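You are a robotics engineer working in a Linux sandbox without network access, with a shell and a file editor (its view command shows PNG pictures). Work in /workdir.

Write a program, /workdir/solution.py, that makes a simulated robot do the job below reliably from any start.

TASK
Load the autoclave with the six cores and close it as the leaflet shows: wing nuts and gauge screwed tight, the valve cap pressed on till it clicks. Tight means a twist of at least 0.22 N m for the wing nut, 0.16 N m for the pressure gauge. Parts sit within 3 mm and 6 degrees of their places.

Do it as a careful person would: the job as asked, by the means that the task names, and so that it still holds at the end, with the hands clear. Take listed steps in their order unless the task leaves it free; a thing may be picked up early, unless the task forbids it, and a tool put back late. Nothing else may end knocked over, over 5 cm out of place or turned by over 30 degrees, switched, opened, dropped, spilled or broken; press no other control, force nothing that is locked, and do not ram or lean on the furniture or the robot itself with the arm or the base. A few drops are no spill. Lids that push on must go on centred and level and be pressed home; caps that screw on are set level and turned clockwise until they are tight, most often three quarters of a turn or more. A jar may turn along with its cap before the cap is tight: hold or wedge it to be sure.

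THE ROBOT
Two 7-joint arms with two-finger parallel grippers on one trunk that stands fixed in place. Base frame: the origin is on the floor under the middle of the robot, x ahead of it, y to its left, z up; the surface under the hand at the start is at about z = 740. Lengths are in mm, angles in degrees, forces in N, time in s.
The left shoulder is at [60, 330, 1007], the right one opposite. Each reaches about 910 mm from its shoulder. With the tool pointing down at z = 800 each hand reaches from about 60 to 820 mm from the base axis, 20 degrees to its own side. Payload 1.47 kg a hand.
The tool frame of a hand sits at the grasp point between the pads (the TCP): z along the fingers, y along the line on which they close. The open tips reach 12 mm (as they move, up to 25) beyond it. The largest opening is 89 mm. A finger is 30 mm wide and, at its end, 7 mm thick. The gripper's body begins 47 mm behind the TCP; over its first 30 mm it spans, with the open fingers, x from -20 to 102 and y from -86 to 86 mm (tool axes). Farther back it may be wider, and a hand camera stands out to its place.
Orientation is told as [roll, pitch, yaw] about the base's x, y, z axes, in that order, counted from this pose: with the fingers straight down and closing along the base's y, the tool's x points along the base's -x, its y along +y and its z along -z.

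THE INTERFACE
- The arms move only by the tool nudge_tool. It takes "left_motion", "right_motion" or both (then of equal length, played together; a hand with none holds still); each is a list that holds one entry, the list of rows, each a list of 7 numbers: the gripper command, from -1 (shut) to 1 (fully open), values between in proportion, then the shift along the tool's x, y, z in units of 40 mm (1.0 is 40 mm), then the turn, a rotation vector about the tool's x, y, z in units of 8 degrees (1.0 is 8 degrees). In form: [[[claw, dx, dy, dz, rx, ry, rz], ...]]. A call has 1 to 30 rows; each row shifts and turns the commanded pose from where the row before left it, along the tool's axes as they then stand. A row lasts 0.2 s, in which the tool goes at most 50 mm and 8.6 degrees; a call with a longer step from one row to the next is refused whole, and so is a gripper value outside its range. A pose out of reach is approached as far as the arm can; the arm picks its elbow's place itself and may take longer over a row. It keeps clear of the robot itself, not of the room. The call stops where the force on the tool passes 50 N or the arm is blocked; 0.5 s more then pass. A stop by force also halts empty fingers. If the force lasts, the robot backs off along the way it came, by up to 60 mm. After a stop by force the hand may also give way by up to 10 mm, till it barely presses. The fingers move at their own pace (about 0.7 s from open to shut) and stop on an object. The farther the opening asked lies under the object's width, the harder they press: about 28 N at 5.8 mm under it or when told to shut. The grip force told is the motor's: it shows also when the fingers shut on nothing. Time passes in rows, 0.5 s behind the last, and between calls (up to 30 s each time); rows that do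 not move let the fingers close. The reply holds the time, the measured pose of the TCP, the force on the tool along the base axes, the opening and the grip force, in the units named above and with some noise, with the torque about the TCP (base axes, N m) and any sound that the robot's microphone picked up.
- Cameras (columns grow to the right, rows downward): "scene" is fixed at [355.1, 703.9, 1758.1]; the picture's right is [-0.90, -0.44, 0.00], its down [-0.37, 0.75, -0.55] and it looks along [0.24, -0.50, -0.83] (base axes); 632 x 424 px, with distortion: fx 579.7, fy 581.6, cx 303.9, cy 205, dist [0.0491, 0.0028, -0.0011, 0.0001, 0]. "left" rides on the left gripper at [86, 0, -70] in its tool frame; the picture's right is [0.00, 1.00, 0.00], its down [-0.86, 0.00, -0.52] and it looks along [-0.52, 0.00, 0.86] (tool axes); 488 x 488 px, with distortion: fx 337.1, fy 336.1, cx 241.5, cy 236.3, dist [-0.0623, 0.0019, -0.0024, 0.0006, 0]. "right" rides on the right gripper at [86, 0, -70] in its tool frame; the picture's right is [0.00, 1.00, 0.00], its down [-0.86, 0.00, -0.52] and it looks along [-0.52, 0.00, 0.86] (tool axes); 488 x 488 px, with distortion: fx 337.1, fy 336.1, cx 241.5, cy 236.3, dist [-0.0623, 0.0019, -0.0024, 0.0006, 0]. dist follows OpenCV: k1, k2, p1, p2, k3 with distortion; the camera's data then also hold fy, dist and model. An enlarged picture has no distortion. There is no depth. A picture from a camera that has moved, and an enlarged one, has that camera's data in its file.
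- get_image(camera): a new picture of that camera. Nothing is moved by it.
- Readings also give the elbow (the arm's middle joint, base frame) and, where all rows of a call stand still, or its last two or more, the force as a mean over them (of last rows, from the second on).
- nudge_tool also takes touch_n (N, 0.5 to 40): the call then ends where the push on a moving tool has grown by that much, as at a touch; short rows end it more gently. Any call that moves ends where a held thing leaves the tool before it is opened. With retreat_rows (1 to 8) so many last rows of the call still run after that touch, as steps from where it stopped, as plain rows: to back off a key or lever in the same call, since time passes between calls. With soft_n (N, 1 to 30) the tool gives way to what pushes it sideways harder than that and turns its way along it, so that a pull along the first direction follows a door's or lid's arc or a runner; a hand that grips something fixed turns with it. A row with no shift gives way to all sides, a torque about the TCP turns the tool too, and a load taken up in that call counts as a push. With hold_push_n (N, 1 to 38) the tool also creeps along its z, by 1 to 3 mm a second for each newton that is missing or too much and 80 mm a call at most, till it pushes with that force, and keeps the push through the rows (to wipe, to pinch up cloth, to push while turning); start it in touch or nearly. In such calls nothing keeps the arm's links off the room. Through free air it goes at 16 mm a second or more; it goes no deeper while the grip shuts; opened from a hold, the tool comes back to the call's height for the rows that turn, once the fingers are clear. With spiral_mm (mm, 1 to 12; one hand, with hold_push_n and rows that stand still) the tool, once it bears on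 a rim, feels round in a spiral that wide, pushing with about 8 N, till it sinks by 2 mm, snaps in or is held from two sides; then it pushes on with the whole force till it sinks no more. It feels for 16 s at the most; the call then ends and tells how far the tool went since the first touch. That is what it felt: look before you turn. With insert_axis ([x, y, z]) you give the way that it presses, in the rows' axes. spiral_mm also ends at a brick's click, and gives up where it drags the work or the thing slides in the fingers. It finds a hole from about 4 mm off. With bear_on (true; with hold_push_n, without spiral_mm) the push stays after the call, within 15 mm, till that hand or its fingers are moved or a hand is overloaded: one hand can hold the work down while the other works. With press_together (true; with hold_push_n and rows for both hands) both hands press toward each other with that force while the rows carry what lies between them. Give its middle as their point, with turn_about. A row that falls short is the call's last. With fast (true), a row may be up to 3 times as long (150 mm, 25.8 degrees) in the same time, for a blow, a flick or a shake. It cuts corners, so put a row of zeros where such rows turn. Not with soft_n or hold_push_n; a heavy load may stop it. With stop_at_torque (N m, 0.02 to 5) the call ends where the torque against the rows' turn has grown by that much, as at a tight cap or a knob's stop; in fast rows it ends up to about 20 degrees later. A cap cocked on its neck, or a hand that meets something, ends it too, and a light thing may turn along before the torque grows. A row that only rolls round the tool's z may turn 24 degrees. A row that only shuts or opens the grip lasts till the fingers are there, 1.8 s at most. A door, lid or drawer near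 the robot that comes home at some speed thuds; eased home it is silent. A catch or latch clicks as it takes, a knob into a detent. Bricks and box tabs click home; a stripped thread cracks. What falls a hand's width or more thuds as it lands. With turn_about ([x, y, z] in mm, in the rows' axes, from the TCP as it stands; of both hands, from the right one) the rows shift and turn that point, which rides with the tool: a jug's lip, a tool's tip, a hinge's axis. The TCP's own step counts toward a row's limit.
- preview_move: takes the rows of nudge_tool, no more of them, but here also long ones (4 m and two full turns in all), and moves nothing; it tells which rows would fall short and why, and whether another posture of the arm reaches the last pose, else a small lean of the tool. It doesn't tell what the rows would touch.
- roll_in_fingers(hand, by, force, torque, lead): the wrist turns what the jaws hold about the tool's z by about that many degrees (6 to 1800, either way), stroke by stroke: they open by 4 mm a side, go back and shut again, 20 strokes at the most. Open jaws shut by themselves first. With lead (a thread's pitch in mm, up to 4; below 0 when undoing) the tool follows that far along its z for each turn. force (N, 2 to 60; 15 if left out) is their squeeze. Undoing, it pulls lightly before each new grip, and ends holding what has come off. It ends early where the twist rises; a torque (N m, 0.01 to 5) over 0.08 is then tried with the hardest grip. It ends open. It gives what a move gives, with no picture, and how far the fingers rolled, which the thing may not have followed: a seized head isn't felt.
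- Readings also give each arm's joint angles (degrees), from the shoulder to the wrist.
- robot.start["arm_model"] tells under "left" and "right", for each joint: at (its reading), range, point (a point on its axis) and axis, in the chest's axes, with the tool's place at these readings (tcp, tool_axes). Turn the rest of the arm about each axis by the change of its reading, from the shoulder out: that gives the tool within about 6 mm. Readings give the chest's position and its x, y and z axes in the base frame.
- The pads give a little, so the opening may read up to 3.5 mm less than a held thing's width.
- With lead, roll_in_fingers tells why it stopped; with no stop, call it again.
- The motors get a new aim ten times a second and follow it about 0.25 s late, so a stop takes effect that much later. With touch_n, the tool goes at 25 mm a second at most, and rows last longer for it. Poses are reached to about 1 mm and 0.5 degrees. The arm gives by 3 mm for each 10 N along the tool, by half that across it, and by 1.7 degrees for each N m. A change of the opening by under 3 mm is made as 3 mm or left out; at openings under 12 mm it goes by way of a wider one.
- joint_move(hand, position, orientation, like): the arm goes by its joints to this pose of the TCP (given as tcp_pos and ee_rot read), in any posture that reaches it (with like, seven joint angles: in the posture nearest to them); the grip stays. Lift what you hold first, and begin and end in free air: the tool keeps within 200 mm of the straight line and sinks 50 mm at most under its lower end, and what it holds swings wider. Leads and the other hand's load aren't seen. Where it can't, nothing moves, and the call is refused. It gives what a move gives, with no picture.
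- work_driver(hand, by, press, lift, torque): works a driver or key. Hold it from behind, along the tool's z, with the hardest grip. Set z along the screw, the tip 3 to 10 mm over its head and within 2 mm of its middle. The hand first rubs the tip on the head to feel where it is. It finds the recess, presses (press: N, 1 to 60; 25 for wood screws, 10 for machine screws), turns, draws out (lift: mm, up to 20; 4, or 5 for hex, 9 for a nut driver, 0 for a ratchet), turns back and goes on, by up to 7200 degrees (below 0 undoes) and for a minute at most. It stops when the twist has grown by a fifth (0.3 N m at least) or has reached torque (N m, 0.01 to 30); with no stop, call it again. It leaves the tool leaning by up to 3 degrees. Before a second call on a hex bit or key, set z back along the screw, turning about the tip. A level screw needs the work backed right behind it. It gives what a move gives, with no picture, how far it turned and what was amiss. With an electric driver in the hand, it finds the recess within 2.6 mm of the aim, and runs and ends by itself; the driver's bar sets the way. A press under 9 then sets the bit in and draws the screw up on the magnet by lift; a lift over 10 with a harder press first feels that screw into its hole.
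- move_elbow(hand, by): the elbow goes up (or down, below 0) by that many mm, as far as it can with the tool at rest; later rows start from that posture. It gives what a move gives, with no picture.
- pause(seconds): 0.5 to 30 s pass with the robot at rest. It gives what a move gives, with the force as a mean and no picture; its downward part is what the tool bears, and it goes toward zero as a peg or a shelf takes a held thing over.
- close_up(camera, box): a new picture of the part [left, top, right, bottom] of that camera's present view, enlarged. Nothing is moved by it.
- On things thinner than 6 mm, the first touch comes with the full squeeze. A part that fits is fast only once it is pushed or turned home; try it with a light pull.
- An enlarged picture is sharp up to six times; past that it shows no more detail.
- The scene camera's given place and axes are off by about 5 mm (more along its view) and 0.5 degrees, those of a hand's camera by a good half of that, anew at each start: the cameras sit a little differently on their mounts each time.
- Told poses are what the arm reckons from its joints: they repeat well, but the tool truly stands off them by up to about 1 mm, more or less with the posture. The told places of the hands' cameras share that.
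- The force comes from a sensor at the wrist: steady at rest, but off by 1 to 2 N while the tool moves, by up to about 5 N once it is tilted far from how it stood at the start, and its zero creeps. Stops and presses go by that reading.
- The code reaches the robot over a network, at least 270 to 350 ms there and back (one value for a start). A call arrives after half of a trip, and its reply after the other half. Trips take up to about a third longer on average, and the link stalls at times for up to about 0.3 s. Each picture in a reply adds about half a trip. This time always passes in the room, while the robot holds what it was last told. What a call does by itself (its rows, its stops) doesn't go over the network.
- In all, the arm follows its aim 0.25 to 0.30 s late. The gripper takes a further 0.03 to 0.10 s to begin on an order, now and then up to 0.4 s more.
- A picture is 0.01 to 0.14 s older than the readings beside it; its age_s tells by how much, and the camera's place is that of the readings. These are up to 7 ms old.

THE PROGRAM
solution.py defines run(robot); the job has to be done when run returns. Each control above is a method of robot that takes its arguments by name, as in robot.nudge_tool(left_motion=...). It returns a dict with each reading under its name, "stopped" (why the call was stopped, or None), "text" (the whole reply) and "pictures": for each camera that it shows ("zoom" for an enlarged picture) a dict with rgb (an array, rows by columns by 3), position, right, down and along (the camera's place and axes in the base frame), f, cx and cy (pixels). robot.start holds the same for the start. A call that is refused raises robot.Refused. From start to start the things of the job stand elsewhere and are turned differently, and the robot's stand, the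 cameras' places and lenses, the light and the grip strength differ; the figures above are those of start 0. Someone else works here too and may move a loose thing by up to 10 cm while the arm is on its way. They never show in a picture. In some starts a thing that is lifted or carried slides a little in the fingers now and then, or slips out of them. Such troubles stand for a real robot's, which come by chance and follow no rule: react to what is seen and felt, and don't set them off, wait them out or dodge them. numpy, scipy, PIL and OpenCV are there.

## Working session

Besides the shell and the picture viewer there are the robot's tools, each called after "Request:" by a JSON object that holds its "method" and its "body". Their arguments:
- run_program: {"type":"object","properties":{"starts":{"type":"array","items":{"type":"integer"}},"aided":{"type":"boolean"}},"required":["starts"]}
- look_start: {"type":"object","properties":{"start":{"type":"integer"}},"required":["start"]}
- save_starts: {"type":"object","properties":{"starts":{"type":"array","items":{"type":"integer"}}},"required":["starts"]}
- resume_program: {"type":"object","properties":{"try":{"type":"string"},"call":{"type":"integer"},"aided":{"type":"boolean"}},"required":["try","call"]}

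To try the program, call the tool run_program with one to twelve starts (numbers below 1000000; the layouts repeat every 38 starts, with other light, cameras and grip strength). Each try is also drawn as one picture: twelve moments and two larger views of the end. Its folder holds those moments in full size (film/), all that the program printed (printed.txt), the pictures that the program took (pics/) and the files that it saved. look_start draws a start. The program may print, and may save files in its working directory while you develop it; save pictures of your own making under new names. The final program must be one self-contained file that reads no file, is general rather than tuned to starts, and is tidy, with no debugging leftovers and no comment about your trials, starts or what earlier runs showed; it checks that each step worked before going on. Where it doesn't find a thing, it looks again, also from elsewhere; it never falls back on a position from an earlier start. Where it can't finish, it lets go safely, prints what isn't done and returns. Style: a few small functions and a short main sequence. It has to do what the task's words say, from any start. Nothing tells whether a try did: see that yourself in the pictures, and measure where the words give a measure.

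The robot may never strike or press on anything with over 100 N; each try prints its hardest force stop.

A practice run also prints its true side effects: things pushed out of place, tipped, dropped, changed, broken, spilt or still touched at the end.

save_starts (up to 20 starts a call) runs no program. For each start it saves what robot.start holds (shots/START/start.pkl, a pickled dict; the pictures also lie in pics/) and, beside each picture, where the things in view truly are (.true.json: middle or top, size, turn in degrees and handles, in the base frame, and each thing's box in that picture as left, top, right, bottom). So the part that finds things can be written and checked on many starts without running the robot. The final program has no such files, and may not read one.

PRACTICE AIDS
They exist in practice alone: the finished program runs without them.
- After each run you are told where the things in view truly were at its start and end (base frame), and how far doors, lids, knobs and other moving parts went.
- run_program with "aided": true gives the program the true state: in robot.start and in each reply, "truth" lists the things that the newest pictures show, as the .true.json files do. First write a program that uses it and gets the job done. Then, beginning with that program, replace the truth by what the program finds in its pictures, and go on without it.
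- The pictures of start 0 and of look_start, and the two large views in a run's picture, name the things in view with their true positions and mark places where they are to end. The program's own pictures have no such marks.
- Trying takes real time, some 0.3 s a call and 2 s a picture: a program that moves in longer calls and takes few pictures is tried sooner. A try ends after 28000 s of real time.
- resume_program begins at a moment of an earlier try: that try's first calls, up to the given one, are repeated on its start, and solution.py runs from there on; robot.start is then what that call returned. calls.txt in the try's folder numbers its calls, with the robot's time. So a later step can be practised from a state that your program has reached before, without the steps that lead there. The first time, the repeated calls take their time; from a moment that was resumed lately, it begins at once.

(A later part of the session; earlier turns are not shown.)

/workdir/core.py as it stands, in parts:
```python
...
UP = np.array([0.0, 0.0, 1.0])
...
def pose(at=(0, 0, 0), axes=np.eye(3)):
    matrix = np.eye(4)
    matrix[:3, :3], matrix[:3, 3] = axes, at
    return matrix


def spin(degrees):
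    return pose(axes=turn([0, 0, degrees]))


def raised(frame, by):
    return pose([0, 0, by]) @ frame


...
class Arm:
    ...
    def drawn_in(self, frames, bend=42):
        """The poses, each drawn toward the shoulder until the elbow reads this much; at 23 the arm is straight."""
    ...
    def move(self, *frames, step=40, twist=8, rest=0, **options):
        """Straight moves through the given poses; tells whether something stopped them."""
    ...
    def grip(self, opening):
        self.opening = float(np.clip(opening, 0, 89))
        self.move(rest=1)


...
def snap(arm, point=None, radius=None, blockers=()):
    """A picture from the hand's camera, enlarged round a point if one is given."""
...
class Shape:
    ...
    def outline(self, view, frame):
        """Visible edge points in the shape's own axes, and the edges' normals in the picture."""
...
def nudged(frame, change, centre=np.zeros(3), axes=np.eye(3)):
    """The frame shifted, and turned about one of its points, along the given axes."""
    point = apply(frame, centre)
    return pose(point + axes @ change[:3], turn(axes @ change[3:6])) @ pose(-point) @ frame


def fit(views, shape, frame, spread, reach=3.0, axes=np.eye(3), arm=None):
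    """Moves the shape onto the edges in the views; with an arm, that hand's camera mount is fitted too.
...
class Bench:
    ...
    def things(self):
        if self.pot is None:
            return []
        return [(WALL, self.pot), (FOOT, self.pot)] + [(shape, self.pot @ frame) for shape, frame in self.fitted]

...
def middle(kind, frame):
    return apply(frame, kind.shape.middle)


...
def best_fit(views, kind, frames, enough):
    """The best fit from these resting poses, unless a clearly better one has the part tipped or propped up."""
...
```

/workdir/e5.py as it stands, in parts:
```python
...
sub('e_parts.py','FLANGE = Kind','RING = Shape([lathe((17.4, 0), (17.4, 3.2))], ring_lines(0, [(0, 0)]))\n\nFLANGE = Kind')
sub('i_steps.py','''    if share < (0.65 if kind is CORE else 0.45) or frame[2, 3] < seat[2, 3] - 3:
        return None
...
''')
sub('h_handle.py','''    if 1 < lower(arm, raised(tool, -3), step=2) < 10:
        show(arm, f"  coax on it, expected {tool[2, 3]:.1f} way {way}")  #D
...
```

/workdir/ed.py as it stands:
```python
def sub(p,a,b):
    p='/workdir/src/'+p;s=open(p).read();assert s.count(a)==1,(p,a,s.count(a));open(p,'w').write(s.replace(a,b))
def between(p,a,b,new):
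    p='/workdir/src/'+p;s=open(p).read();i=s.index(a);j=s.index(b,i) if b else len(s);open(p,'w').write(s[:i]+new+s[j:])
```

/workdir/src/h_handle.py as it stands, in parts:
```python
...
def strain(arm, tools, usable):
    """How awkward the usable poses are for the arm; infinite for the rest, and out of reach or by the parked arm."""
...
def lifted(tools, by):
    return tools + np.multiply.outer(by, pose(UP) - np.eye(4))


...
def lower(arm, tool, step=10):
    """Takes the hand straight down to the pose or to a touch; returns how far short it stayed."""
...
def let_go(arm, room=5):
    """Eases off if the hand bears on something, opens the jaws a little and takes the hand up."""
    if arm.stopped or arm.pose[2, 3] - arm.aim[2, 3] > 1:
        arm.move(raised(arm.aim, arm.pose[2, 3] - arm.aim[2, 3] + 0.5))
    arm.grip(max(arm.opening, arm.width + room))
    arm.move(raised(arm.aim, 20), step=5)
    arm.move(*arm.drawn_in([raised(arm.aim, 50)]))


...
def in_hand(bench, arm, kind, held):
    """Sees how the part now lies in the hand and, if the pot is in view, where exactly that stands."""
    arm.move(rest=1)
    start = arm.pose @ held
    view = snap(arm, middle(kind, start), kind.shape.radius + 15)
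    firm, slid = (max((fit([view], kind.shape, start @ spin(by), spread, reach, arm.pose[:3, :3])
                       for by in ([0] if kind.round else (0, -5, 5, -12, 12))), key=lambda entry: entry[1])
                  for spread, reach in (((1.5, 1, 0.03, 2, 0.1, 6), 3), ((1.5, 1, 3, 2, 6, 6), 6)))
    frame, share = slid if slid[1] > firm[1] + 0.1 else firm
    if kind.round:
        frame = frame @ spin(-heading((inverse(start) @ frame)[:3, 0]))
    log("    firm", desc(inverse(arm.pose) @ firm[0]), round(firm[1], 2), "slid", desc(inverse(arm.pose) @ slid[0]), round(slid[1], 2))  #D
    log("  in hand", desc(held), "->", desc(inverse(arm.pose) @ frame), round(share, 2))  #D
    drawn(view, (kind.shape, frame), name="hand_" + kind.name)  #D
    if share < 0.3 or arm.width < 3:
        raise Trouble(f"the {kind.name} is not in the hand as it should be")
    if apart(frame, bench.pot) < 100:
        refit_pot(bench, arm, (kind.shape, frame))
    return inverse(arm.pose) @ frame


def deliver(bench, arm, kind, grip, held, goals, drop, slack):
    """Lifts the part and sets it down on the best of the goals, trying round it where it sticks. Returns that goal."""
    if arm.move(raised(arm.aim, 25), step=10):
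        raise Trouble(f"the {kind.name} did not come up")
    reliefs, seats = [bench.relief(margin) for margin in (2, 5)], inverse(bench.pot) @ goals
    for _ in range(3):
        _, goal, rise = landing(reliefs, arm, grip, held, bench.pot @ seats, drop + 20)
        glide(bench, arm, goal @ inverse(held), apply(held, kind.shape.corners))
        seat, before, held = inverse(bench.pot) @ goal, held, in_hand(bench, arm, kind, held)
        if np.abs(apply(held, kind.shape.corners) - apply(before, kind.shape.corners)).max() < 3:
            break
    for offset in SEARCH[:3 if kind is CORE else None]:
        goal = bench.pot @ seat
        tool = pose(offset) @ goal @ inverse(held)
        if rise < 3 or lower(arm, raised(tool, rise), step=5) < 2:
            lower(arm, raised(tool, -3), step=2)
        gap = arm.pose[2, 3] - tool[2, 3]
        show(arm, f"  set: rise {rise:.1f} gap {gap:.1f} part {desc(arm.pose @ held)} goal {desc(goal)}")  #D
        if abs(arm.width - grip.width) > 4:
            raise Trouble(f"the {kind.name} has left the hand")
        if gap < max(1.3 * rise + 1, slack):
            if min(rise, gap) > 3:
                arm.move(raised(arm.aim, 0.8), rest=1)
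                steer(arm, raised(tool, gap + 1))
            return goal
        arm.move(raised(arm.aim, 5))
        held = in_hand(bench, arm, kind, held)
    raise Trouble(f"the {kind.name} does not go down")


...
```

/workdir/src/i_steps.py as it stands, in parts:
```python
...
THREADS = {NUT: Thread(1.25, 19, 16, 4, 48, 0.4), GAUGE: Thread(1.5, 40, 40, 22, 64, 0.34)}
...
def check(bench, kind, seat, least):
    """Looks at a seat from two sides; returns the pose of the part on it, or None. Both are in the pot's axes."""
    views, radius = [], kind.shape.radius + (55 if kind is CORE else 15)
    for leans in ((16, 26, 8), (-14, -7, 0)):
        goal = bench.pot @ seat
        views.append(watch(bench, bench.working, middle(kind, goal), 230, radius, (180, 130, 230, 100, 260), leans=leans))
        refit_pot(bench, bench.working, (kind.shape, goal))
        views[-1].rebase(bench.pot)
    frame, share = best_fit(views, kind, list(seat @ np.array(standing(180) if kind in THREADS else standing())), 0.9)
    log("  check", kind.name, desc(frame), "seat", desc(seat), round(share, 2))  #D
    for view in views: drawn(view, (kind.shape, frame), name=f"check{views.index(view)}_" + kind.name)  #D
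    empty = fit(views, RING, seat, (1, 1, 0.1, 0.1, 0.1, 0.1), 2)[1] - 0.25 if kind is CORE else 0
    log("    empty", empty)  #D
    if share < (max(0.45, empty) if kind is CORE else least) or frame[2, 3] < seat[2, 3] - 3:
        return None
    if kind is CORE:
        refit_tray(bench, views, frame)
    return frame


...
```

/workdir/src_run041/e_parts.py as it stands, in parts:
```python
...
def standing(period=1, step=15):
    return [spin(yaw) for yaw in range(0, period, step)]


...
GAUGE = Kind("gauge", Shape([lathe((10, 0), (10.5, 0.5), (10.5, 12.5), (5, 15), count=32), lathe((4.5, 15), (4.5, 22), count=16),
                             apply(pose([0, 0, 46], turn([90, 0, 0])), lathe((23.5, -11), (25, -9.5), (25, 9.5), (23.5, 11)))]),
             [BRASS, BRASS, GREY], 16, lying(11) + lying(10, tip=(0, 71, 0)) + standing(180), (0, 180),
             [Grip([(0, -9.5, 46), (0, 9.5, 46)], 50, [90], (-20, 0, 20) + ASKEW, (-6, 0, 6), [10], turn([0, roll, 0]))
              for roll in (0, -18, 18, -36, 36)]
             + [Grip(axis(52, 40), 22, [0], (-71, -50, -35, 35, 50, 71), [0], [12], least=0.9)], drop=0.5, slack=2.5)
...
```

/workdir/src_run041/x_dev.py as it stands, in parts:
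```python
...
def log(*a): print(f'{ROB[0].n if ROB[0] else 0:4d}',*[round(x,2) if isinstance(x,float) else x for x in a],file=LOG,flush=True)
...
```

```bash
cd /workdir && cat src/d_fit.py src/e_parts.py
```

```text
# ---------------------------------------------------------------- shapes, and fitting them to pictures

def circle(radius, z, at=(0, 0), count=48):
    return polar(radius, np.arange(count) * 360 / count, z) + [at[0], at[1], 0]


def lathe(*profile, at=(0, 0), count=48):
    return np.vstack([circle(radius, z, at, count) for radius, z in profile])


def block(xs, ys, zs):
    return np.array(list(product(xs, ys, zs)), float)


class Shape:
    """Convex solids, given by their corners, and closed lines that show on them."""

    def __init__(self, solids, rims=()):
        self.solids, self.rims = list(solids), list(rims)
        self.faces = [np.unique(ConvexHull(solid).equations.round(4), axis=0) for solid in self.solids]
        self.corners = np.vstack(self.solids)
        self.middle = (self.corners.min(0) + self.corners.max(0)) / 2
        self.radius = np.linalg.norm(self.corners - self.middle, axis=1).max()

    def hides(self, eye, points, margin):
        hidden = np.zeros(len(points), bool)
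        for faces in self.faces:
            near = faces[:, :3] @ eye + faces[:, 3] - margin
            far = points @ faces[:, :3].T + faces[:, 3] - margin
            cut = near / np.where(np.abs(near - far) < 1e-9, 1e-9, near - far)
            enters = np.where((near > 0) & (far <= 0), cut, 0).max(1)
            leaves = np.where((near <= 0) & (far > 0), cut, 1).min(1)
            hidden |= ~((near > 0) & (far > 0)).any(1) & (enters < leaves)
        return hidden

    def outline(self, view, frame):
        """Visible edge points in the shape's own axes, and the edges' normals in the picture."""
        loops = [solid[cv2.convexHull(view.project(apply(frame, solid)).astype(np.float32), returnPoints=False)[:, 0]]
                 for solid in self.solids] + self.rims
        points, normals = [], []
        for loop in loops:
            loop = np.vstack([loop, loop[:1]])
            steps = np.diff(view.project(apply(frame, loop)), axis=0)
            lengths = np.linalg.norm(steps, axis=1) + 1e-9
            run = np.append(0, np.cumsum(lengths))
            marks = np.arange(2, run[-1], max(4, run[-1] / 250))
            index = np.searchsorted(run, marks) - 1
            points.append(loop[index] + np.diff(loop, axis=0)[index] * ((marks - run[index]) / lengths[index])[:, None])
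            normals.append(steps[index, ::-1] * [1, -1] / lengths[index, None])
        points, normals = np.vstack(points), np.vstack(normals)
        placed = apply(frame, points)
        pixels = view.project(placed)
        shown = ((pixels > 3) & (pixels < np.array(view.rgb.shape[1::-1]) - 4)).all(1)
        for shape, where, margin in [(self, frame, -0.15)] + [(*blocker, 0.8) for blocker in view.blockers]:
            back = inverse(where)
            shown &= ~shape.hides(apply(back, view.camera[:3, 3]), apply(back, placed), margin)
        return points[shown], normals[shown]


def nearest_edges(image, pixels, normals, reach):
    """Offset along each normal of the best edge within reach, and whether there is one."""
    offsets = np.arange(-np.ceil(reach) - 1, np.ceil(reach) + 1.1, 0.5)
    grid = (pixels[:, None] + offsets[:, None] * normals[:, None]).astype(np.float32)
    profile = cv2.remap(image, grid[..., 0], grid[..., 1], cv2.INTER_LINEAR, borderMode=cv2.BORDER_REPLICATE)
    slope = np.linalg.norm(np.atleast_3d(profile[:, 2:] - profile[:, :-2]), axis=2)
    before, here, after = slope[:, :-2], slope[:, 1:-1], slope[:, 2:]
    peaks = here * (here > before) * (here >= after) * (here > 2.5) * np.exp(-(offsets[2:-2] / reach) ** 2)
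    best = np.arange(len(pixels)), peaks.argmax(1)
    bend = np.minimum(before[best] - 2 * here[best] + after[best], -1e-6)
    return offsets[2:-2][best[1]] + 0.25 * (before[best] - after[best]) / bend, peaks[best] > 0


def nudged(frame, change, centre=np.zeros(3), axes=np.eye(3)):
    """The frame shifted, and turned about one of its points, along the given axes."""
    point = apply(frame, centre)
    return pose(point + axes @ change[:3], turn(axes @ change[3:6])) @ pose(-point) @ frame


def fit(views, shape, frame, spread, reach=3.0, axes=np.eye(3), arm=None):
    """Moves the shape onto the edges in the views; with an arm, that hand's camera mount is fitted too.

    Spread is how far the pose may be off (x, y, z and turns about them), reach how far edges are sought, in mm.
    Returns the pose and the share of the outline that lies on edges.
    """
    spread = np.array(list(spread) + [3, 3, 3, 0.3, 0.3, 0.3] * (arm is not None), float)
    change, share = np.zeros(len(spread)), 0.0

    def place(values):
        if arm:
            arm.mount = pose(values[6:9], turn(values[9:]))
        return nudged(frame, values, shape.middle, axes)

    for scope in np.geomspace(reach, 0.3, 9):
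        where, found, total = place(change), [], 0
        for view in views:
            points, normals = shape.outline(view, where)
            total += len(points)
            if len(points):
                scale = view.scale(apply(where, shape.middle))
                pixels = view.project(apply(where, points))
                offset, seen = nearest_edges(view.rgb, pixels, normals, max(2, scope * scale))
                goal = (pixels * normals).sum(1) + offset
                found.append((view, points[seen], normals[seen], goal[seen], max(0.7, 0.12 * scale, scope * scale / 3)))
        if total < 20:
            return frame, 0.0

        def misses(values):
            where = place(values)
            return np.concatenate([((view.project(apply(where, points)) * normals).sum(1) - goal) / width
                                   for view, points, normals, goal, width in found])

        miss = misses(change)
        slopes = np.column_stack([(misses(change + step) - miss) / 0.01 for step in 0.01 * np.eye(len(change))])
        for _ in range(3):
            weighted = slopes.T * (0.25 / (1 + miss ** 2))
            step = np.linalg.solve(weighted @ slopes + np.diag(spread ** -2), -weighted @ miss - change / spread ** 2)
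            change, miss = change + step, miss + slopes @ step
        share = np.sum(np.abs(miss) < 1.5) / total
    return place(change), share


def match(view, kind, point, reach):
    """Resting poses of a kind within reach of the point, each with how well it suits the colours, the best first."""
    cell, size = 1 + (reach > 150 or kind.shape.radius > 50), kind.shape.radius
    half, eye = int((1.2 * size + 12) / cell), view.camera[:3, 3]
    span, middle = half + reach // cell, np.append(point[:2], TABLE + kind.level)
    seen = {colour: view.plan(colour, middle - [span * cell, span * cell, 0], (2 * span + 1,) * 2, cell)
            for colour in set(kind.colours)}
    found = []
    for rest in kind.rests[::3 if reach > 150 and len(kind.rests) > 12 else 1]:
        frame = pose(np.append(point[:2] - apply(rest, kind.shape.middle)[:2], TABLE)) @ rest
        layers = sorted(zip([apply(frame, solid) for solid in kind.shape.solids], kind.colours), key=lambda layer: layer[0][:, 2].max())
        stencil = np.full((2 * half + 1,) * 2, BARE, np.uint8)
        for corners, colour in layers + [(apply(frame, hole), BARE) for hole in kind.holes]:
            fill(stencil, (eye + (corners - eye) * (middle[2] - eye[2]) / (corners[:, 2:] - eye[2]) - middle) / cell + half, colour)
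        score = weights = 0
        for colour, image in seen.items():
            inside = (stencil == colour).astype(np.float32)
            if inside.sum() * cell ** 2 > 40:
                band = cv2.dilate(inside, disc(6 / cell)) - inside
                weight = inside.sum() ** 0.5
                score = score + weight * cv2.matchTemplate(image, inside / inside.sum() - band / band.sum(), cv2.TM_CCORR)
                weights += weight
        score /= weights
        for peak in np.argwhere((score > 0.3) & (score == cv2.dilate(score, disc(14 / cell)))):
            found.append((score[tuple(peak)], pose([*(peak * cell - reach // cell * cell), 0]) @ frame))
    return sorted(found, key=lambda entry: -entry[0])


# ---------------------------------------------------------------- the parts; each stands on z = 0 as it is to be fitted

STUDS = [polar(66, 45 + 90 * k) for k in range(4)]
RINGS = [polar(28.1, 120 * k) for k in range(3)]
VALVE = polar(36, 0)
WING = [(6.5, 2.2), (12, 2.8), (18.9, 12), (18.9, 18.8), (17.3, 21.5), (12, 21.9), (10.4, 20.3), (6.5, 12)]
ROUND = range(0, 360, 15)


def fingers(width):
    half, tip = width / 2, tip_reach(width)
    solids = [block((-15, 15), (half, half + 7), (tip - 41, tip)),
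              block((-8.5, 8.5), (half, half + 13.5), (tip - 41, tip - 9.5)),
              np.vstack([block((-14, 14), (half, half + 24), [tip - 41]), block((-14, 14), (0, half + 52), [tip - 70])])]
    return Shape(solids + [solid * [1, -1, 1] for solid in solids])


def ring_lines(z, places=RINGS):
    return [circle(radius, z + rise, at) for at in places for radius, rise in ((15, 3.2), (15.8, 3.9), (16.6, 3.9), (17.4, 3.2))]


def standing(period=1, step=15):
    return [spin(yaw) for yaw in range(0, period, step)]


def lying(height, period=360, step=15, tip=(90, 0, 0)):
    return [spin(yaw) @ pose([0, 0, height], turn(tip)) for yaw in range(0, period, step)]


class Grip:
    """Ways to hold a part such that the jaws close on a line of it, as tool poses in the part's axes.

    The least share of the line has to be between the pads. A shallow grip is taken with the finger tips on the bench,
    and serves only to set the part down another way.
    """

    def __init__(self, line, width, yaws, tilts, shifts, depths, axes=np.eye(3), least=0.35, shallow=False):
        self.line, self.width, self.least, self.shallow = np.linspace(*np.array(line, float), 25), width, least, shallow
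        self.tools = np.array([pose(self.line[12], axes @ pointing(yaw, tilt)) @ pose([shift, 0, depth - tip_reach(width)])
                               for yaw, tilt, shift, depth in product(yaws, tilts, shifts, depths)])

    def bite(self, tools):
        """The share of the line that lies well between the pads."""
        local = (self.line - tools[:, None, :3, 3]) @ tools[:, :3, :3]
        inside = (np.abs(local[..., 0]) < 13) & (local[..., 2] < tip_reach(self.width) - 1)
        return inside.mean(1)


class Kind:
    """A sort of part: its shape and colours, how it may lie about, and how it may be held.

    The hand may have to let it go as much as drop over its seat; a touch less than slack over the seat means that it is in.
    """

    def __init__(self, name, shape, colours, level, rests, turns, grips, holes=(), drop=2.5, slack=3):
        self.name, self.shape, self.colours, self.level, self.rests = name, shape, colours, level, rests
        self.turns, self.round = np.array([spin(yaw) for yaw in turns]), turns is ROUND
        self.grips, self.holes, self.drop, self.slack = grips, holes, drop, slack


def axis(top, bottom, at=(0, 0)):
    return [(*at, top), (*at, bottom)]


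POT = Shape([lathe((78, -12), (78, -0.5), (77.5, 0), count=96)]
            + [lathe((3.8, 0), (3.8, 32.2), (2.9, 33.4), at=at, count=16) for at in STUDS],
            [circle(77.75, -0.2, count=96), circle(48.2, 3, count=96)] + [circle(2.9, 33.4, at, 16) for at in STUDS])
WALL = Shape([np.vstack([polar(radius, [15 * k, 15 * k + 15], z) for radius in radii for z in (-100, top)])
              for k in range(24) for radii, top in (((48.4, 51), 3), ((51, 78), 0))] + POT.solids[1:])
FOOT = Shape([block((-85, 85), (-85, 85), (-100, -84)), block((-10, 16), (-110, 110), (-100, -91)),
              block((85, 500), (-59, -43), (-100, -82)), lathe((49, -100), (49, -80))])

RING = Shape([lathe((17.4, 0), (17.4, 3.2))], ring_lines(0, [(0, 0)]))

FLANGE = Kind("pot", Shape(POT.solids[:1]), [GREY], 100, [pose([0, 0, 100])], [0], [])
LEANS = (-20, -10, 0, 10, 20, 30)
ASKEW = tuple(side * tilt for side in (-1, 1) for tilt in (32, 45, 55, 70, 90, 110, 125, 140))
CARRIER = Kind("carrier", Shape([lathe((46.6, 0), (46.6, 4), count=72), lathe((7, 4), (7, 33.6), (6.5, 34.1), count=24),
                                 lathe((4, 34), (4, 76.6), (2.5, 78.1), count=16)], ring_lines(4) + [circle(2.5, 78.1, count=16)]),
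               [GREY] * 3, 4, standing(120), (0, 120, 240), [Grip(axis(76, 50), 8, range(0, 120, 15), LEANS, [0], [10])],
               slack=9)
SHELF = Kind("shelf", Shape([lathe((46.6, 0), (46.6, 3), count=72), lathe((7.5, 3), (7.5, 27.2), (7, 28), count=24)],
                            ring_lines(3) + [circle(4.7, 28, count=24)]),
             [BRASS] * 2, 3, standing(120), (0, 120, 240), [Grip(axis(28, 12), 15, range(0, 120, 15), LEANS, [0], [6])],
             slack=9)
CORE = Kind("core", Shape([lathe((13, 0), (14.1, 1.1), (14.1, 22.9), (13, 24))], [circle(13.05, 24), circle(14.1, 22.9)]),
            [GREY], 14, standing() + lying(14, 180, 30), ROUND,
            [Grip(axis(23.5, 11), 28, [0], (-16, -10, 0, 10, 16, 25), (-11, -6, 0, 6, 11), (0.5, 8)),
             Grip(axis(23.5, 16.5), 28, [0], (-10, -5, 0, 5, 10), (-11.5, -6, 6, 11.5), [0.5]),
             Grip(axis(23, 1), 28, [0], ASKEW, [0], [6])], drop=15.5, slack=1.8)
SEAL = Kind("seal", Shape([lathe((58, 0), (59, 1), (59, 7), (58, 8), count=96)], [circle(52.3, 8, count=96)]),
            [RED], 5, standing(), ROUND, [Grip(axis(8, 0, (0, 54.3)), 9, (0, 180), (-8, 0, 8), [0], [2.5])],
            holes=[circle(52, 5)], drop=6, slack=6)
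LID = Kind("lid", Shape([lathe((60.4, 0), (60.4, 6), count=96), lathe((11, 6), (11, 32), count=24),
                         lathe((5, 32), (5, 39), (3.8, 41), count=16), lathe((7, 6), (7, 11), at=VALVE, count=16),
                         lathe((3, 11), (3, 26), at=VALVE, count=12)]
                        + [lathe((11.5, 0), (11.5, 6), at=at, count=24) for at in STUDS],
                        [circle(4.8, 6, at, 24) for at in STUDS]),
           [GREY] * 3 + [BRASS] * 2 + [GREY] * 4, 6, standing(360, 10), [0], [Grip(axis(32, 12), 22, ROUND, LEANS, [0], [7])], slack=8)
WASHER = Kind("washer", Shape([lathe((9.9, 0), (10.6, 0.7), (10.6, 4.3), (9.9, 5))],
                              [circle(4.45, 4.3, count=24), circle(5.15, 5, count=24), circle(9.9, 5), circle(10.6, 4.3)]),
              [GREY], 18, [pose([0, 0, 15]), np.eye(4)], ROUND, [Grip(axis(5, -4), 21, [0], (-10, 0, 10, 20), (-6, 0, 6), [5])],
              holes=[circle(4.3, 5)], drop=12, slack=12)
NUT = Kind("wing nut", Shape([lathe((7.4, 0), (8, 0.6), (8, 11.4), (7.4, 12), count=32)]
                             + [np.array([(side * x, y, z) for x, z in WING for y in (-2, 2)]) for side in (-1, 1)]),
           [BRASS] * 3, 9, lying(8) + standing(180), (0, 180),
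           [Grip(axis(18.8, 12), 37.8, [90], (-15, 0, 15) + ASKEW, (-11, -7, 0, 7, 11), (4, 9)),
            Grip([(-12, 0, 11), (12, 0, 11)], 22, (0, 180), range(-30, 31, 10), [0], [6], turn([90, 0, 0]), least=0.9)]
           + [Grip(axis(18.8, 12), 37.5, (90, 270), (-6, 0, 6), (-9, -4, 4, 9), [6],
                   turn([0, 0, roll]) @ turn([90, 0, 0]), least=0.8, shallow=True) for roll in (-8.5, 8.5)],
           holes=[circle(4, 12)], drop=1.5, slack=3.5)
GAUGE = Kind("gauge", Shape([lathe((10, 0), (10.5, 0.5), (10.5, 12.5), (5, 15), count=32), lathe((4.5, 15), (4.5, 22), count=16),
                             apply(pose([0, 0, 46], turn([90, 0, 0])), lathe((23.5, -11), (25, -9.5), (25, 9.5), (23.5, 11)))]),
             [BRASS, BRASS, GREY], 16, lying(11) + lying(10, tip=(0, 71, 0)) + standing(180), (0, 180),
             [Grip([(0, -9.5, 46), (0, 9.5, 46)], 50, [90], (-20, 0, 20) + ASKEW, (-6, 0, 6), [10], turn([0, roll, 0]))
              for roll in (0, -18, 18, -36, 36)]
             + [Grip(axis(52, 40), 22, [0], (-71, -50, -35, 35, 50, 71), [0], [12], least=0.9)], drop=0.5, slack=2.5)
CAP = Kind("valve cap", Shape([lathe((11, 0), (11, 14)), lathe((11, 14), (11, 24), (9, 26))], [circle(9, 26)]),
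           [GREY, RED], 20, standing() + lying(11, 360, 30) + lying(26, 360, 120, (180, 0, 0)), ROUND,
           [Grip(axis(24, 8), 22, [0], (-30, -20, -10, 0, 10, 20, 30, 45), (-7, 0, 7), (0, 5)), Grip(axis(24, 2), 22, [0], ASKEW, [0], [6])],
           slack=4)
ANY_TURN = np.array(standing(360, 7))
KINDS = [CARRIER, SHELF, CORE, SEAL, LID, WASHER, NUT, GAUGE, CAP]  #D
```

```bash
cd /workdir && cat src/f_room.py src/g_find.py
```

```text
# ---------------------------------------------------------------- the bench, and keeping clear of what is on it

CORNER, CELLS = np.array([150, -750, TABLE]), (950, 1500)
BOARD, CLUTTER, SKY = TABLE + 8, TABLE + 26, TABLE + 78


def lattice(xs, ys, zs):
    return block(*[np.linspace(*span, int(abs(span[1] - span[0]) / 7) + 2) if np.ndim(span) else [span]
                   for span in (xs, ys, zs)])


def hand_points(*widths):
    """Points on the outside of the hand at these openings, in the tool's axes."""
    parts = [lattice((-22, 22), (0, 52), -47), lattice((22, 102), (0, 24), -55), lattice((-57, -22), (0, 38), -75)]
    for width in widths:
        half, tip = width / 2, tip_reach(width)
        parts += [lattice((-15, 15), (half, half + 7), (tip - 40, tip)), lattice((-8.5, 8.5), half + 13.5, (tip - 40, tip - 9.5))]
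        for back in np.arange(40, 70, 3):
            wide = 12.5 if back < 51 else 6.5
            parts.append(lattice((-wide, wide), half + np.interp(back, [40, 49, 56.5, 65, 70], [14, 25, 33.5, 50, 55]), tip - back))
    return np.vstack(parts + [part * [1, -1, 1] for part in parts] + [lathe(*[(48, z) for z in range(-290, -89, 20)], count=16)])


def heights(things):
    """A map of how high these things stand, a cell to the mm."""
    image = np.full(CELLS, TABLE, np.float32)
    for solid in sorted((apply(frame, solid) for shape, frame in things for solid in shape.solids), key=lambda s: s[:, 2].max()):
        fill(image, solid - CORNER, solid[:, 2].max())
    return image


def under(image, points):
    """What a map holds below each point."""
    cells = np.clip(np.round(points[..., :2] - CORNER[:2]).astype(int), 0, np.array(CELLS) - 1)
    return image[cells[..., 0], cells[..., 1]]


def gaps(relief, frames, points):
    """For each pose, how far the points could still sink."""
    frames = np.reshape(frames, (-1, 4, 4))
    placed = points @ frames[:, :3, :3].transpose(0, 2, 1) + frames[:, None, :3, 3]
    return (placed[..., 2] - under(relief, placed)).min(1)


class Bench:
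    """What is known of the bench: the pot, what is fitted to it, and where other things lie."""

    def __init__(self, robot):
        self.robot, self.arms = robot, [Arm(robot, "left"), Arm(robot, "right")]
        self.pot, self.fitted, self.working = None, [], self.arms[1]
        self.dice, self.doubt, self.relays, self.near = np.random.default_rng(0), 0, 0, None
        self.forget()

    def forget(self):
        self.views, self.spent, self.ground = [], [], np.full(CELLS, CLUTTER, np.float32)
        self.bulky, self.top = np.zeros(CELLS, bool), np.ones(CELLS, bool)

    def things(self):
        if self.pot is None:
            return []
        return [(WALL, self.pot), (FOOT, self.pot)] + [(shape, self.pot @ frame) for shape, frame in self.fitted]

    def note(self, view):
        """Marks what a view shows to be bare bench or board, and the bench's edges. Large patches left are leaflet or wall."""
        self.ground[(view.plan(WOOD, CORNER, CELLS) > 0.6) & (self.ground > BOARD)] = BOARD
        self.ground[view.plan(BARE, CORNER, CELLS) > 0.6] = TABLE
        rows, columns = (np.flatnonzero(share >= 0.4 * share.max()) for share in map((self.ground <= BOARD).mean, (1, 0)))
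        self.top[:] = False
        self.top[rows[0]:, columns[0]:columns[-1]] = True
        covered = np.uint8((self.ground > BOARD) & (heights(self.things()) == TABLE))
        covered = cv2.morphologyEx(covered, cv2.MORPH_CLOSE, np.ones((9, 9)))
        dense = cv2.blur(np.float32(covered), (260, 100)) > 0.88
        self.bulky = (cv2.dilate(np.uint8(dense), np.ones((100, 260))) & covered) > 0

    def cleared(self, shape, frame):
        """The map without this part."""
        own = (cv2.dilate(heights([(shape, frame)]), disc(5)) > TABLE) & (self.ground > BOARD)
        return np.where(own, np.float32(TABLE if apply(frame, shape.corners)[:, 2].min() < TABLE + 5 else BOARD), self.ground)

    def relief(self, margin, floor=TABLE, without=None):
        """How high things stand, grown sideways by a margin. The leaflet and the wall rise steeply behind the pot."""
        ground = np.where(self.top.any(1, keepdims=True), self.cleared(*without) if without else self.ground, np.float32(TABLE))
        ground = cv2.morphologyEx(ground, cv2.MORPH_OPEN, disc(2))
        behind = int(self.pot[0, 3] + 150 - CORNER[0])
        ground[behind:] = np.maximum(ground[behind:], TABLE + 1.5 * np.cumsum((self.bulky & (ground > BOARD))[behind:], axis=0))
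        return np.maximum(floor, cv2.dilate(np.maximum(ground, heights(self.things())), disc(margin)))

    def room(self, without):
        """A map of how far it is to the nearest thing or edge."""
        return cv2.distanceTransform(np.uint8((self.relief(1, without=without) == TABLE) & self.top), cv2.DIST_L2, 5)

    def within(self, point):
        """Whether a point is over the bench and not too far off for the arms."""
        return under(self.top, point) and np.linalg.norm((point - self.nearest(point).shoulder)[:2]) < 920

    def nearest(self, point):
        return min(self.arms, key=lambda arm: np.linalg.norm(arm.shoulder - point))

    def use(self, arm):
        """Parks the other arm, if it was at work."""
        other, self.working = self.working, arm
        if other is not arm:
            other.park()


def glide(bench, arm, goal, load=np.zeros((0, 3))):
    """Takes the hand, with the points of its load, over everything to the goal or to just above it."""
    bench.use(arm)
    relief = bench.relief(14, SKY)
    points = np.vstack([hand_points(*np.linspace(0, max(arm.opening, arm.width), 3)), load])
    last = arm.drawn_in([raised(goal, max(0, 12 - gaps(relief, goal, points)[0]))])
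    for prepare, bend in ((arm.unwind, 42), (arm.unwind, 60), (arm.park, 60)):
        prepare()
        path = arm.arc(goal)
        for _ in range(2):
            level = path[:, 2, 3] + np.maximum(0, 12 - gaps(relief, path, points))
            level = np.maximum.reduce([level, np.append(level[1:], 0), np.append(0, level[:-1])])
            path[:, 2, 3] = np.minimum(np.maximum.accumulate(level), np.maximum.accumulate(level[::-1])[::-1])
            path = arm.drawn_in(path, bend)
        if not arm.move(*path, *last, step=45, twist=8.4):
            return
        show(arm, f"BLOCKED {arm.joints}")  #D
        if arm.stopped:
            break
    raise Trouble("the hand's move was cut short")


# ---------------------------------------------------------------- looking

def middle(kind, frame):
    return apply(frame, kind.shape.middle)


def choose_view(bench, arm, point, distance, wrists, tilt, leans=(0, 12, -12, 25, -25, 38)):
    """The first viewpoint, by lean and wrist angle, that the arm reaches and from which nothing hides the point."""
    frames = np.array([viewpoint(arm, point, distance + extra, wrist, tilt, lean)
                       for extra in (0, 50) for lean in leans for wrist in wrists])
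    merit = np.minimum(arm.solve(frames)[1], 3) - 0.01 * np.arange(len(frames))
    if bench.pot is not None:
        merit += np.minimum(0, gaps(bench.relief(14, SKY), frames, hand_points(89)) - 12) / 3
        eyes, around = (frames @ CAMERA)[:, :3, 3], circle(12, 4, count=12) + point
        for shape, frame in bench.things():
            merit -= [20 * shape.hides(apply(inverse(frame), eye), apply(inverse(frame), around), 0).mean() for eye in eyes]
    return frames[merit.argmax()]


def watch(bench, arm, point, distance, radius=None, wrists=(180, 130, 230, 85, 275), tilt=31, **options):
    """Takes the open hand to a viewpoint and returns the view; with the usual tilt it looks straight down."""
    arm.opening = 89
    glide(bench, arm, choose_view(bench, arm, point, distance, wrists, tilt, **options))
    arm.move(rest=1)
    return snap(arm, point, radius, bench.things())


def look_from_afar(bench, arm, frame, point=None, radius=None):
    """The view from a pose high over the bench, in a list that is empty if the arm can't go there."""
    bench.use(arm)
    if not arm.travel(frame):
        return []
    arm.grip(89)
    return [snap(arm, point, radius, bench.things())]


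def survey(bench, wander=0):
    """Looks down on the whole bench anew, from places that lie up to so far off the usual ones."""
    views = []
    for arm in bench.arms:
        for x, y in ((400, 430), (640, 450), (800, 200), (600, 130), (410, 130)):
            point = np.array([x, y * arm.side, TABLE]) + polar(wander, bench.dice.uniform(0, 360))
            views += look_from_afar(bench, arm, choose_view(bench, arm, point, 380, (180, 130, 230), 31))
    bench.forget()
    bench.views = views
    for view in views:
        bench.note(view)


def find_pot(bench):
    """Finds the pot, and fits each camera's mount by looking at it from all round."""
    for attempt in range(3):
        survey(bench, 50 * attempt)
        matches = sorted([(score, frame, view) for view in bench.views for score, frame in match(view, FLANGE, view.camera[:3, 3], 200)],
                         key=lambda entry: -entry[0])
        fits = [fit([view], POT, frame, (10, 10, 0.1, 0.1, 0.1, 5), 15) for _, frame, view in matches[:10]]
        pot, share = max(fits, key=lambda entry: entry[1], default=(None, 0))
        log("pot", share, pot is not None and desc(pot))  #D
        if share > 0.5:
            break
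    else:
        raise Lost("the pot is not to be seen")
    for arm in bench.arms[::-1]:
        views = []
        for distance, wrist, tilt in ((250, 70, 19), (230, 120, 0), (220, 180, 40), (300, 180, 12), (230, 240, 0), (250, 290, 19)):
            frame = choose_view(bench, arm, pot[:3, 3], distance, [wrist], tilt)
            views += look_from_afar(bench, arm, frame, pot[:3, 3], 120)
        pot, share = fit(views, POT, pot, (5, 5, 0.01, 0.05, 0.05, 5), 8, arm=arm)
        log("calibrated", arm.name, desc(pot), share, desc(arm.mount))  #D
    bench.pot = pot


def guesses(bench, kind, count):
    """Where the survey shows something like this kind of part, the likeliest first; then where it shows anything."""
    matches = [(score, middle(kind, frame)) for view in bench.views for score, frame in match(view, kind, view.camera[:3, 3], 290)]
    matches.sort(key=lambda entry: 0.4 * under(bench.bulky, entry[1]) - entry[0])
    taken = heights(bench.things())
    loose = cv2.morphologyEx(np.uint8((bench.ground > BOARD) & ~bench.bulky & (taken == TABLE)), cv2.MORPH_OPEN, disc(2))
    patches = [CORNER + [row, column, 0] for column, row in cv2.connectedComponentsWithStats(loose)[3][1:]]
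    patches.sort(key=lambda point: np.linalg.norm(point - bench.pot[:3, 3]))
    points, known = [], [point for owner, point in bench.spent if owner in (kind, None)]
    for limit, candidates in ((count, [point for _, point in matches]), (2 * count, patches)):
        for point in candidates:
            new = all(np.linalg.norm((point - other)[:2]) > 25 + kind.shape.radius / 2 for other in known + points)
            if new and len(points) < limit and bench.within(point) and under(taken, point) < TABLE + 40:
                points.append(point)
    return points


def best_fit(views, kind, frames, enough):
    """The best fit from these resting poses, unless a clearly better one has the part tipped or propped up."""
    def level(starts):
        return max((fit(views, kind.shape, start, (3, 3, 3, 0.3, 0.3, 12), 5) for start in starts), key=lambda entry: entry[1])

    frame, share = level(frames)
    if not kind.round:
        frame, share = level([nudged(frame, [0, 0, 0, 0, 0, by], kind.shape.middle) for by in (0, -4, 4, -8, 8)])
    if share > enough:
        return frame, share
    changes = [np.zeros(6), *(15 * np.eye(6)[3:5]), *(-15 * np.eye(6)[3:5]), 8 * np.eye(6)[2]]
    fits = [fit(views, kind.shape, nudged(start, change, kind.shape.middle), (3, 3, 4, 12, 12, 12), 5)
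            for start in frames[:2] + [frame] for change in changes]
    log("    level", desc(frame), share, "loose", [round(float(x[1]), 2) for x in fits])  #D
    return max([(frame, share)] + [entry for entry in fits if entry[1] > share + 0.08], key=lambda entry: entry[1])


def inspect(bench, kind, point):
    """Looks closely for a part round the point; returns its pose, or None."""
    def merit(entry):
        spot = middle(kind, entry[1])
        return entry[0] - np.linalg.norm((spot - point)[:2]) / 400 - 0.3 * under(bench.bulky, spot)

    for _ in range(2):
        arm = bench.nearest(point)
        above = watch(bench, arm, np.append(point[:2], TABLE), 240)
        bench.note(above)
        matches = [entry for entry in match(above, kind, point, 130) if bench.within(middle(kind, entry[1]))]
        if not matches:
            log("inspect", kind.name, point, "nothing")  #D
            drawn(above, name="none_" + kind.name)  #D
            return None
        score, frame = max(matches, key=merit)
        log("inspect", kind.name, point, "score", round(score, 2), desc(frame))  #D
        point, before = middle(kind, frame), point
        if np.linalg.norm((point - before)[:2]) < 50:
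            break
    frames = [frame for _, frame in matches if np.linalg.norm(middle(kind, frame) - point) < 20]
    views = [above, watch(bench, arm, point, 170 + kind.shape.radius, kind.shape.radius + 25, (120, 240, 180, 80, 280), -4)]
    frame, share = best_fit(views, kind, frames[:8], 0.8)
    log("  fit", desc(frame), round(share, 2))  #D
    drawn(views[1], (kind.shape, frame), name="look_" + kind.name)  #D
    return frame if share > max(0.45, 1.15 - score) else None


def find(bench, kind, near=None):
    """The pose of a loose part of this kind. It is sought near the given point first."""
    for attempt in range(4):
        if attempt:
            survey(bench, 40 * attempt)
        for point in [near] * (near is not None and attempt == 0) + guesses(bench, kind, 3 + attempt):
            frame = inspect(bench, kind, point)
            if frame is not None:
                return frame
            bench.spent.append((kind, point))
    raise Lost(f"no loose {kind.name} is to be seen")


def refit_pot(bench, arm, *blockers):
    """Sees where exactly the pot stands, as reckoned from the arm's present posture."""
    view = snap(arm, bench.pot[:3, 3], 100, list(blockers) + bench.things()[2:])
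    pot, share = fit([view], POT, bench.pot, (1, 1, 0.3, 0.05, 0.05, 0.3), 2.5)
    log("  pot", desc(pot), round(share, 2))  #D
    if share > 0.35:
        bench.pot = pot
```

```bash
cd /workdir && cat > /tmp/e1.py <<'EOF'
from ed import *
sub('h_handle.py','''    """Eases off if the hand bears on something, opens the jaws a little and takes the hand up."""''',
 '''    """Eases off if the hand bears on something, opens the jaws a little and takes the hand up, in the plane of its pads."""''')
sub('h_handle.py','''    arm.move(raised(arm.aim, 20), step=5)
    arm.move(*arm.drawn_in([raised(arm.aim, 50)]))''','''    away = pose(35 * (UP - arm.aim[2, 1] * arm.aim[:3, 1]))
    arm.move(away @ arm.aim, step=6)
    arm.move(*arm.drawn_in([away @ arm.aim]))''')
sub('h_handle.py','''        for arm in bench.arms:
            total = cost + np.maximum(*(strain(arm, lifted(tools, by), bite > grip.least) for by in (0, 110)))''',
'''        usable = (bite > grip.least) & (np.abs(tools[:, 2, 1]) < 0.4)
        for arm in bench.arms:
            total = cost + np.maximum(*(strain(arm, lifted(tools, by), usable) for by in (0, 110)))''')
sub('h_handle.py','''        if rise < 3 or lower(arm, raised(tool, rise), step=5) < 2:
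''','''        halts = [height for height in (rise + 25, rise) if 3 < height < arm.pose[2, 3] - tool[2, 3] - 10]
        if all(lower(arm, raised(tool, height), step=3) < 2 for height in halts):
''')
between('h_handle.py','''    view = snap(arm, middle(kind, start), kind.shape.radius + 15)''','''    frame, share = slid if''','''    view = snap(arm, middle(kind, start), kind.shape.radius + 15, bench.things())
    if arm.width > 3 and len(kind.shape.outline(view, start)[0]) < 60:
        log("  hidden in hand")  #D
        return held
    turned = [start @ spin(by) for by in ([0] if kind.round else (0, -5, 5, -12, 12))]
    swung = [nudged(start, by * np.eye(6)[4], kind.shape.middle, arm.pose[:3, :3]) for by in (-12, 12)]
    firm, slid = (max((fit([view], kind.shape, frame, spread, reach, arm.pose[:3, :3]) for frame in frames), key=lambda entry: entry[1])
                  for frames, spread, reach in ((turned, (1.5, 1, 0.03, 2, 0.1, 6), 3), (turned + swung, (1.5, 1, 3, 2, 6, 6), 6)))
''')
sub('i_steps.py','''    frame, share = best_fit(views, kind, list(seat @ np.array(standing(180) if kind in THREADS else standing())), 0.9)''',
'''    starts = seat @ np.array(standing(180) if kind in THREADS else standing())
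    frame, share = best_fit(views, kind, list(starts), 0 if kind is GAUGE else 0.9)''')
sub('e_parts.py','drop=0.5, slack=2.5)','drop=0.5, slack=2.3)')
EOF
cat ed.py; python3 /tmp/e1.py && sed -n '/^def in_hand/,/^def deliver/p' src/h_handle.py; cat tr.sh; ./tr.sh 045_start18 170
```

```text
def sub(p,a,b):
    p='/workdir/src/'+p;s=open(p).read();assert s.count(a)==1,(p,a,s.count(a));open(p,'w').write(s.replace(a,b))
def between(p,a,b,new):
    p='/workdir/src/'+p;s=open(p).read();i=s.index(a);j=s.index(b,i) if b else len(s);open(p,'w').write(s[:i]+new+s[j:])
def in_hand(bench, arm, kind, held):
    """Sees how the part now lies in the hand and, if the pot is in view, where exactly that stands."""
    arm.move(rest=1)
    start = arm.pose @ held
    view = snap(arm, middle(kind, start), kind.shape.radius + 15, bench.things())
    if arm.width > 3 and len(kind.shape.outline(view, start)[0]) < 60:
        log("  hidden in hand")  #D
        return held
    turned = [start @ spin(by) for by in ([0] if kind.round else (0, -5, 5, -12, 12))]
    swung = [nudged(start, by * np.eye(6)[4], kind.shape.middle, arm.pose[:3, :3]) for by in (-12, 12)]
    firm, slid = (max((fit([view], kind.shape, frame, spread, reach, arm.pose[:3, :3]) for frame in frames), key=lambda entry: entry[1])
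                  for frames, spread, reach in ((turned, (1.5, 1, 0.03, 2, 0.1, 6), 3), (turned + swung, (1.5, 1, 3, 2, 6, 6), 6)))
    frame, share = slid if slid[1] > firm[1] + 0.1 else firm
    if kind.round:
        frame = frame @ spin(-heading((inverse(start) @ frame)[:3, 0]))
    log("    firm", desc(inverse(arm.pose) @ firm[0]), round(firm[1], 2), "slid", desc(inverse(arm.pose) @ slid[0]), round(slid[1], 2))  #D
    log("  in hand", desc(held), "->", desc(inverse(arm.pose) @ frame), round(share, 2))  #D
    drawn(view, (kind.shape, frame), name="hand_" + kind.name)  #D
    if share < 0.3 or arm.width < 3:
        raise Trouble(f"the {kind.name} is not in the hand as it should be")
    if apart(frame, bench.pot) < 100:
        refit_pot(bench, arm, (kind.shape, frame))
    return inverse(arm.pose) @ frame


def deliver(bench, arm, kind, grip, held, goals, drop, slack):
#!/bin/bash
# tr.sh run : only the unusual things of a run
echo "== $1"; grep -E "TROUBLE|LOST|!!|BLOCKED|drag |relay|refused|UNWIND|coaxed|check |set: |nothing" /workdir/runs/$1/log.txt | sed -E -e 's/ part \[.*//' -e 's/ seat \[[^]]*\]//' -e 's/ tool \[.*//' -e 's/sl([0-9.]+)@-?[0-9]+/sl\1/' -e 's/(UNWIND).*/\1/' -e 's/err \[.*T \[[^]]*\]//' -e 's/relay \[([0-9.-]+) ([0-9.-]+) [0-9.]+ (sl[0-9]+).*/relay \1 \2 \3/' -e 's/!! stopped in row.*//' -e 's/ hx[-0-9.]+//' | awk '{ if ($2=="set:") {n++; g=g" "$6; next} if (n>1) printf "  tries:%s\n",g; n=0; g=""; if ($2=="check" && $NF>=0.66) next; if (NF>1) {$1=$1; print substr($0,1,'${2:-150}')} }'
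== 045_start18
161 UNWIND
210 coaxed left [640.2 131.1 814.7 sl171.4] clock: 383.6
215 coaxed left [641.3 130.8 814.3 sl171.6] clock: 394.0
220 coaxed left [639.6 130.2 814.6 sl171.4] clock: 404.2
235 coaxed left [642.8 134.2 814.9 sl171.9] clock: 447.4
239 coaxed left [642.1 133.9 814.7 sl171.5] clock: 456.4
243 coaxed left [641.7 133.0 815.3 sl171.5] clock: 465.3
354 !! heard: thud
354 BLOCKED [ 6.5 26. -0.2 95. -0.1 59. 17.5] left [641.7 265.2 890.6 sl179.9] clock: 675.4 heard: thud stopped in row 11 (left hand): the held thing left the tool; the c
355 TROUBLE the hand's move was cut short
366 check core [29.7 -0.2 -51.6 sl0.0] 0.53
521 plan lid left cost 0.92 of 53 relay 540.0 325.0 sl0
546 UNWIND
  tries: 16.6 17.7 5.6
  tries: 16.8 18.0 5.7
  tries: 17.0 17.0 6.2
801 UNWIND
990 UNWIND
1045 UNWIND
1050 plan wing nut left cost 1.92 of 16 relay 480.0 85.0 sl0
1080 UNWIND
1476 inspect valve cap [454.56 264.65 753. ] nothing
1499 plan valve cap right cost 0.0 of 4 relay 480.0 100.0 sl90
  tries: -1.2 1.1
1566 !! heard: snap
```

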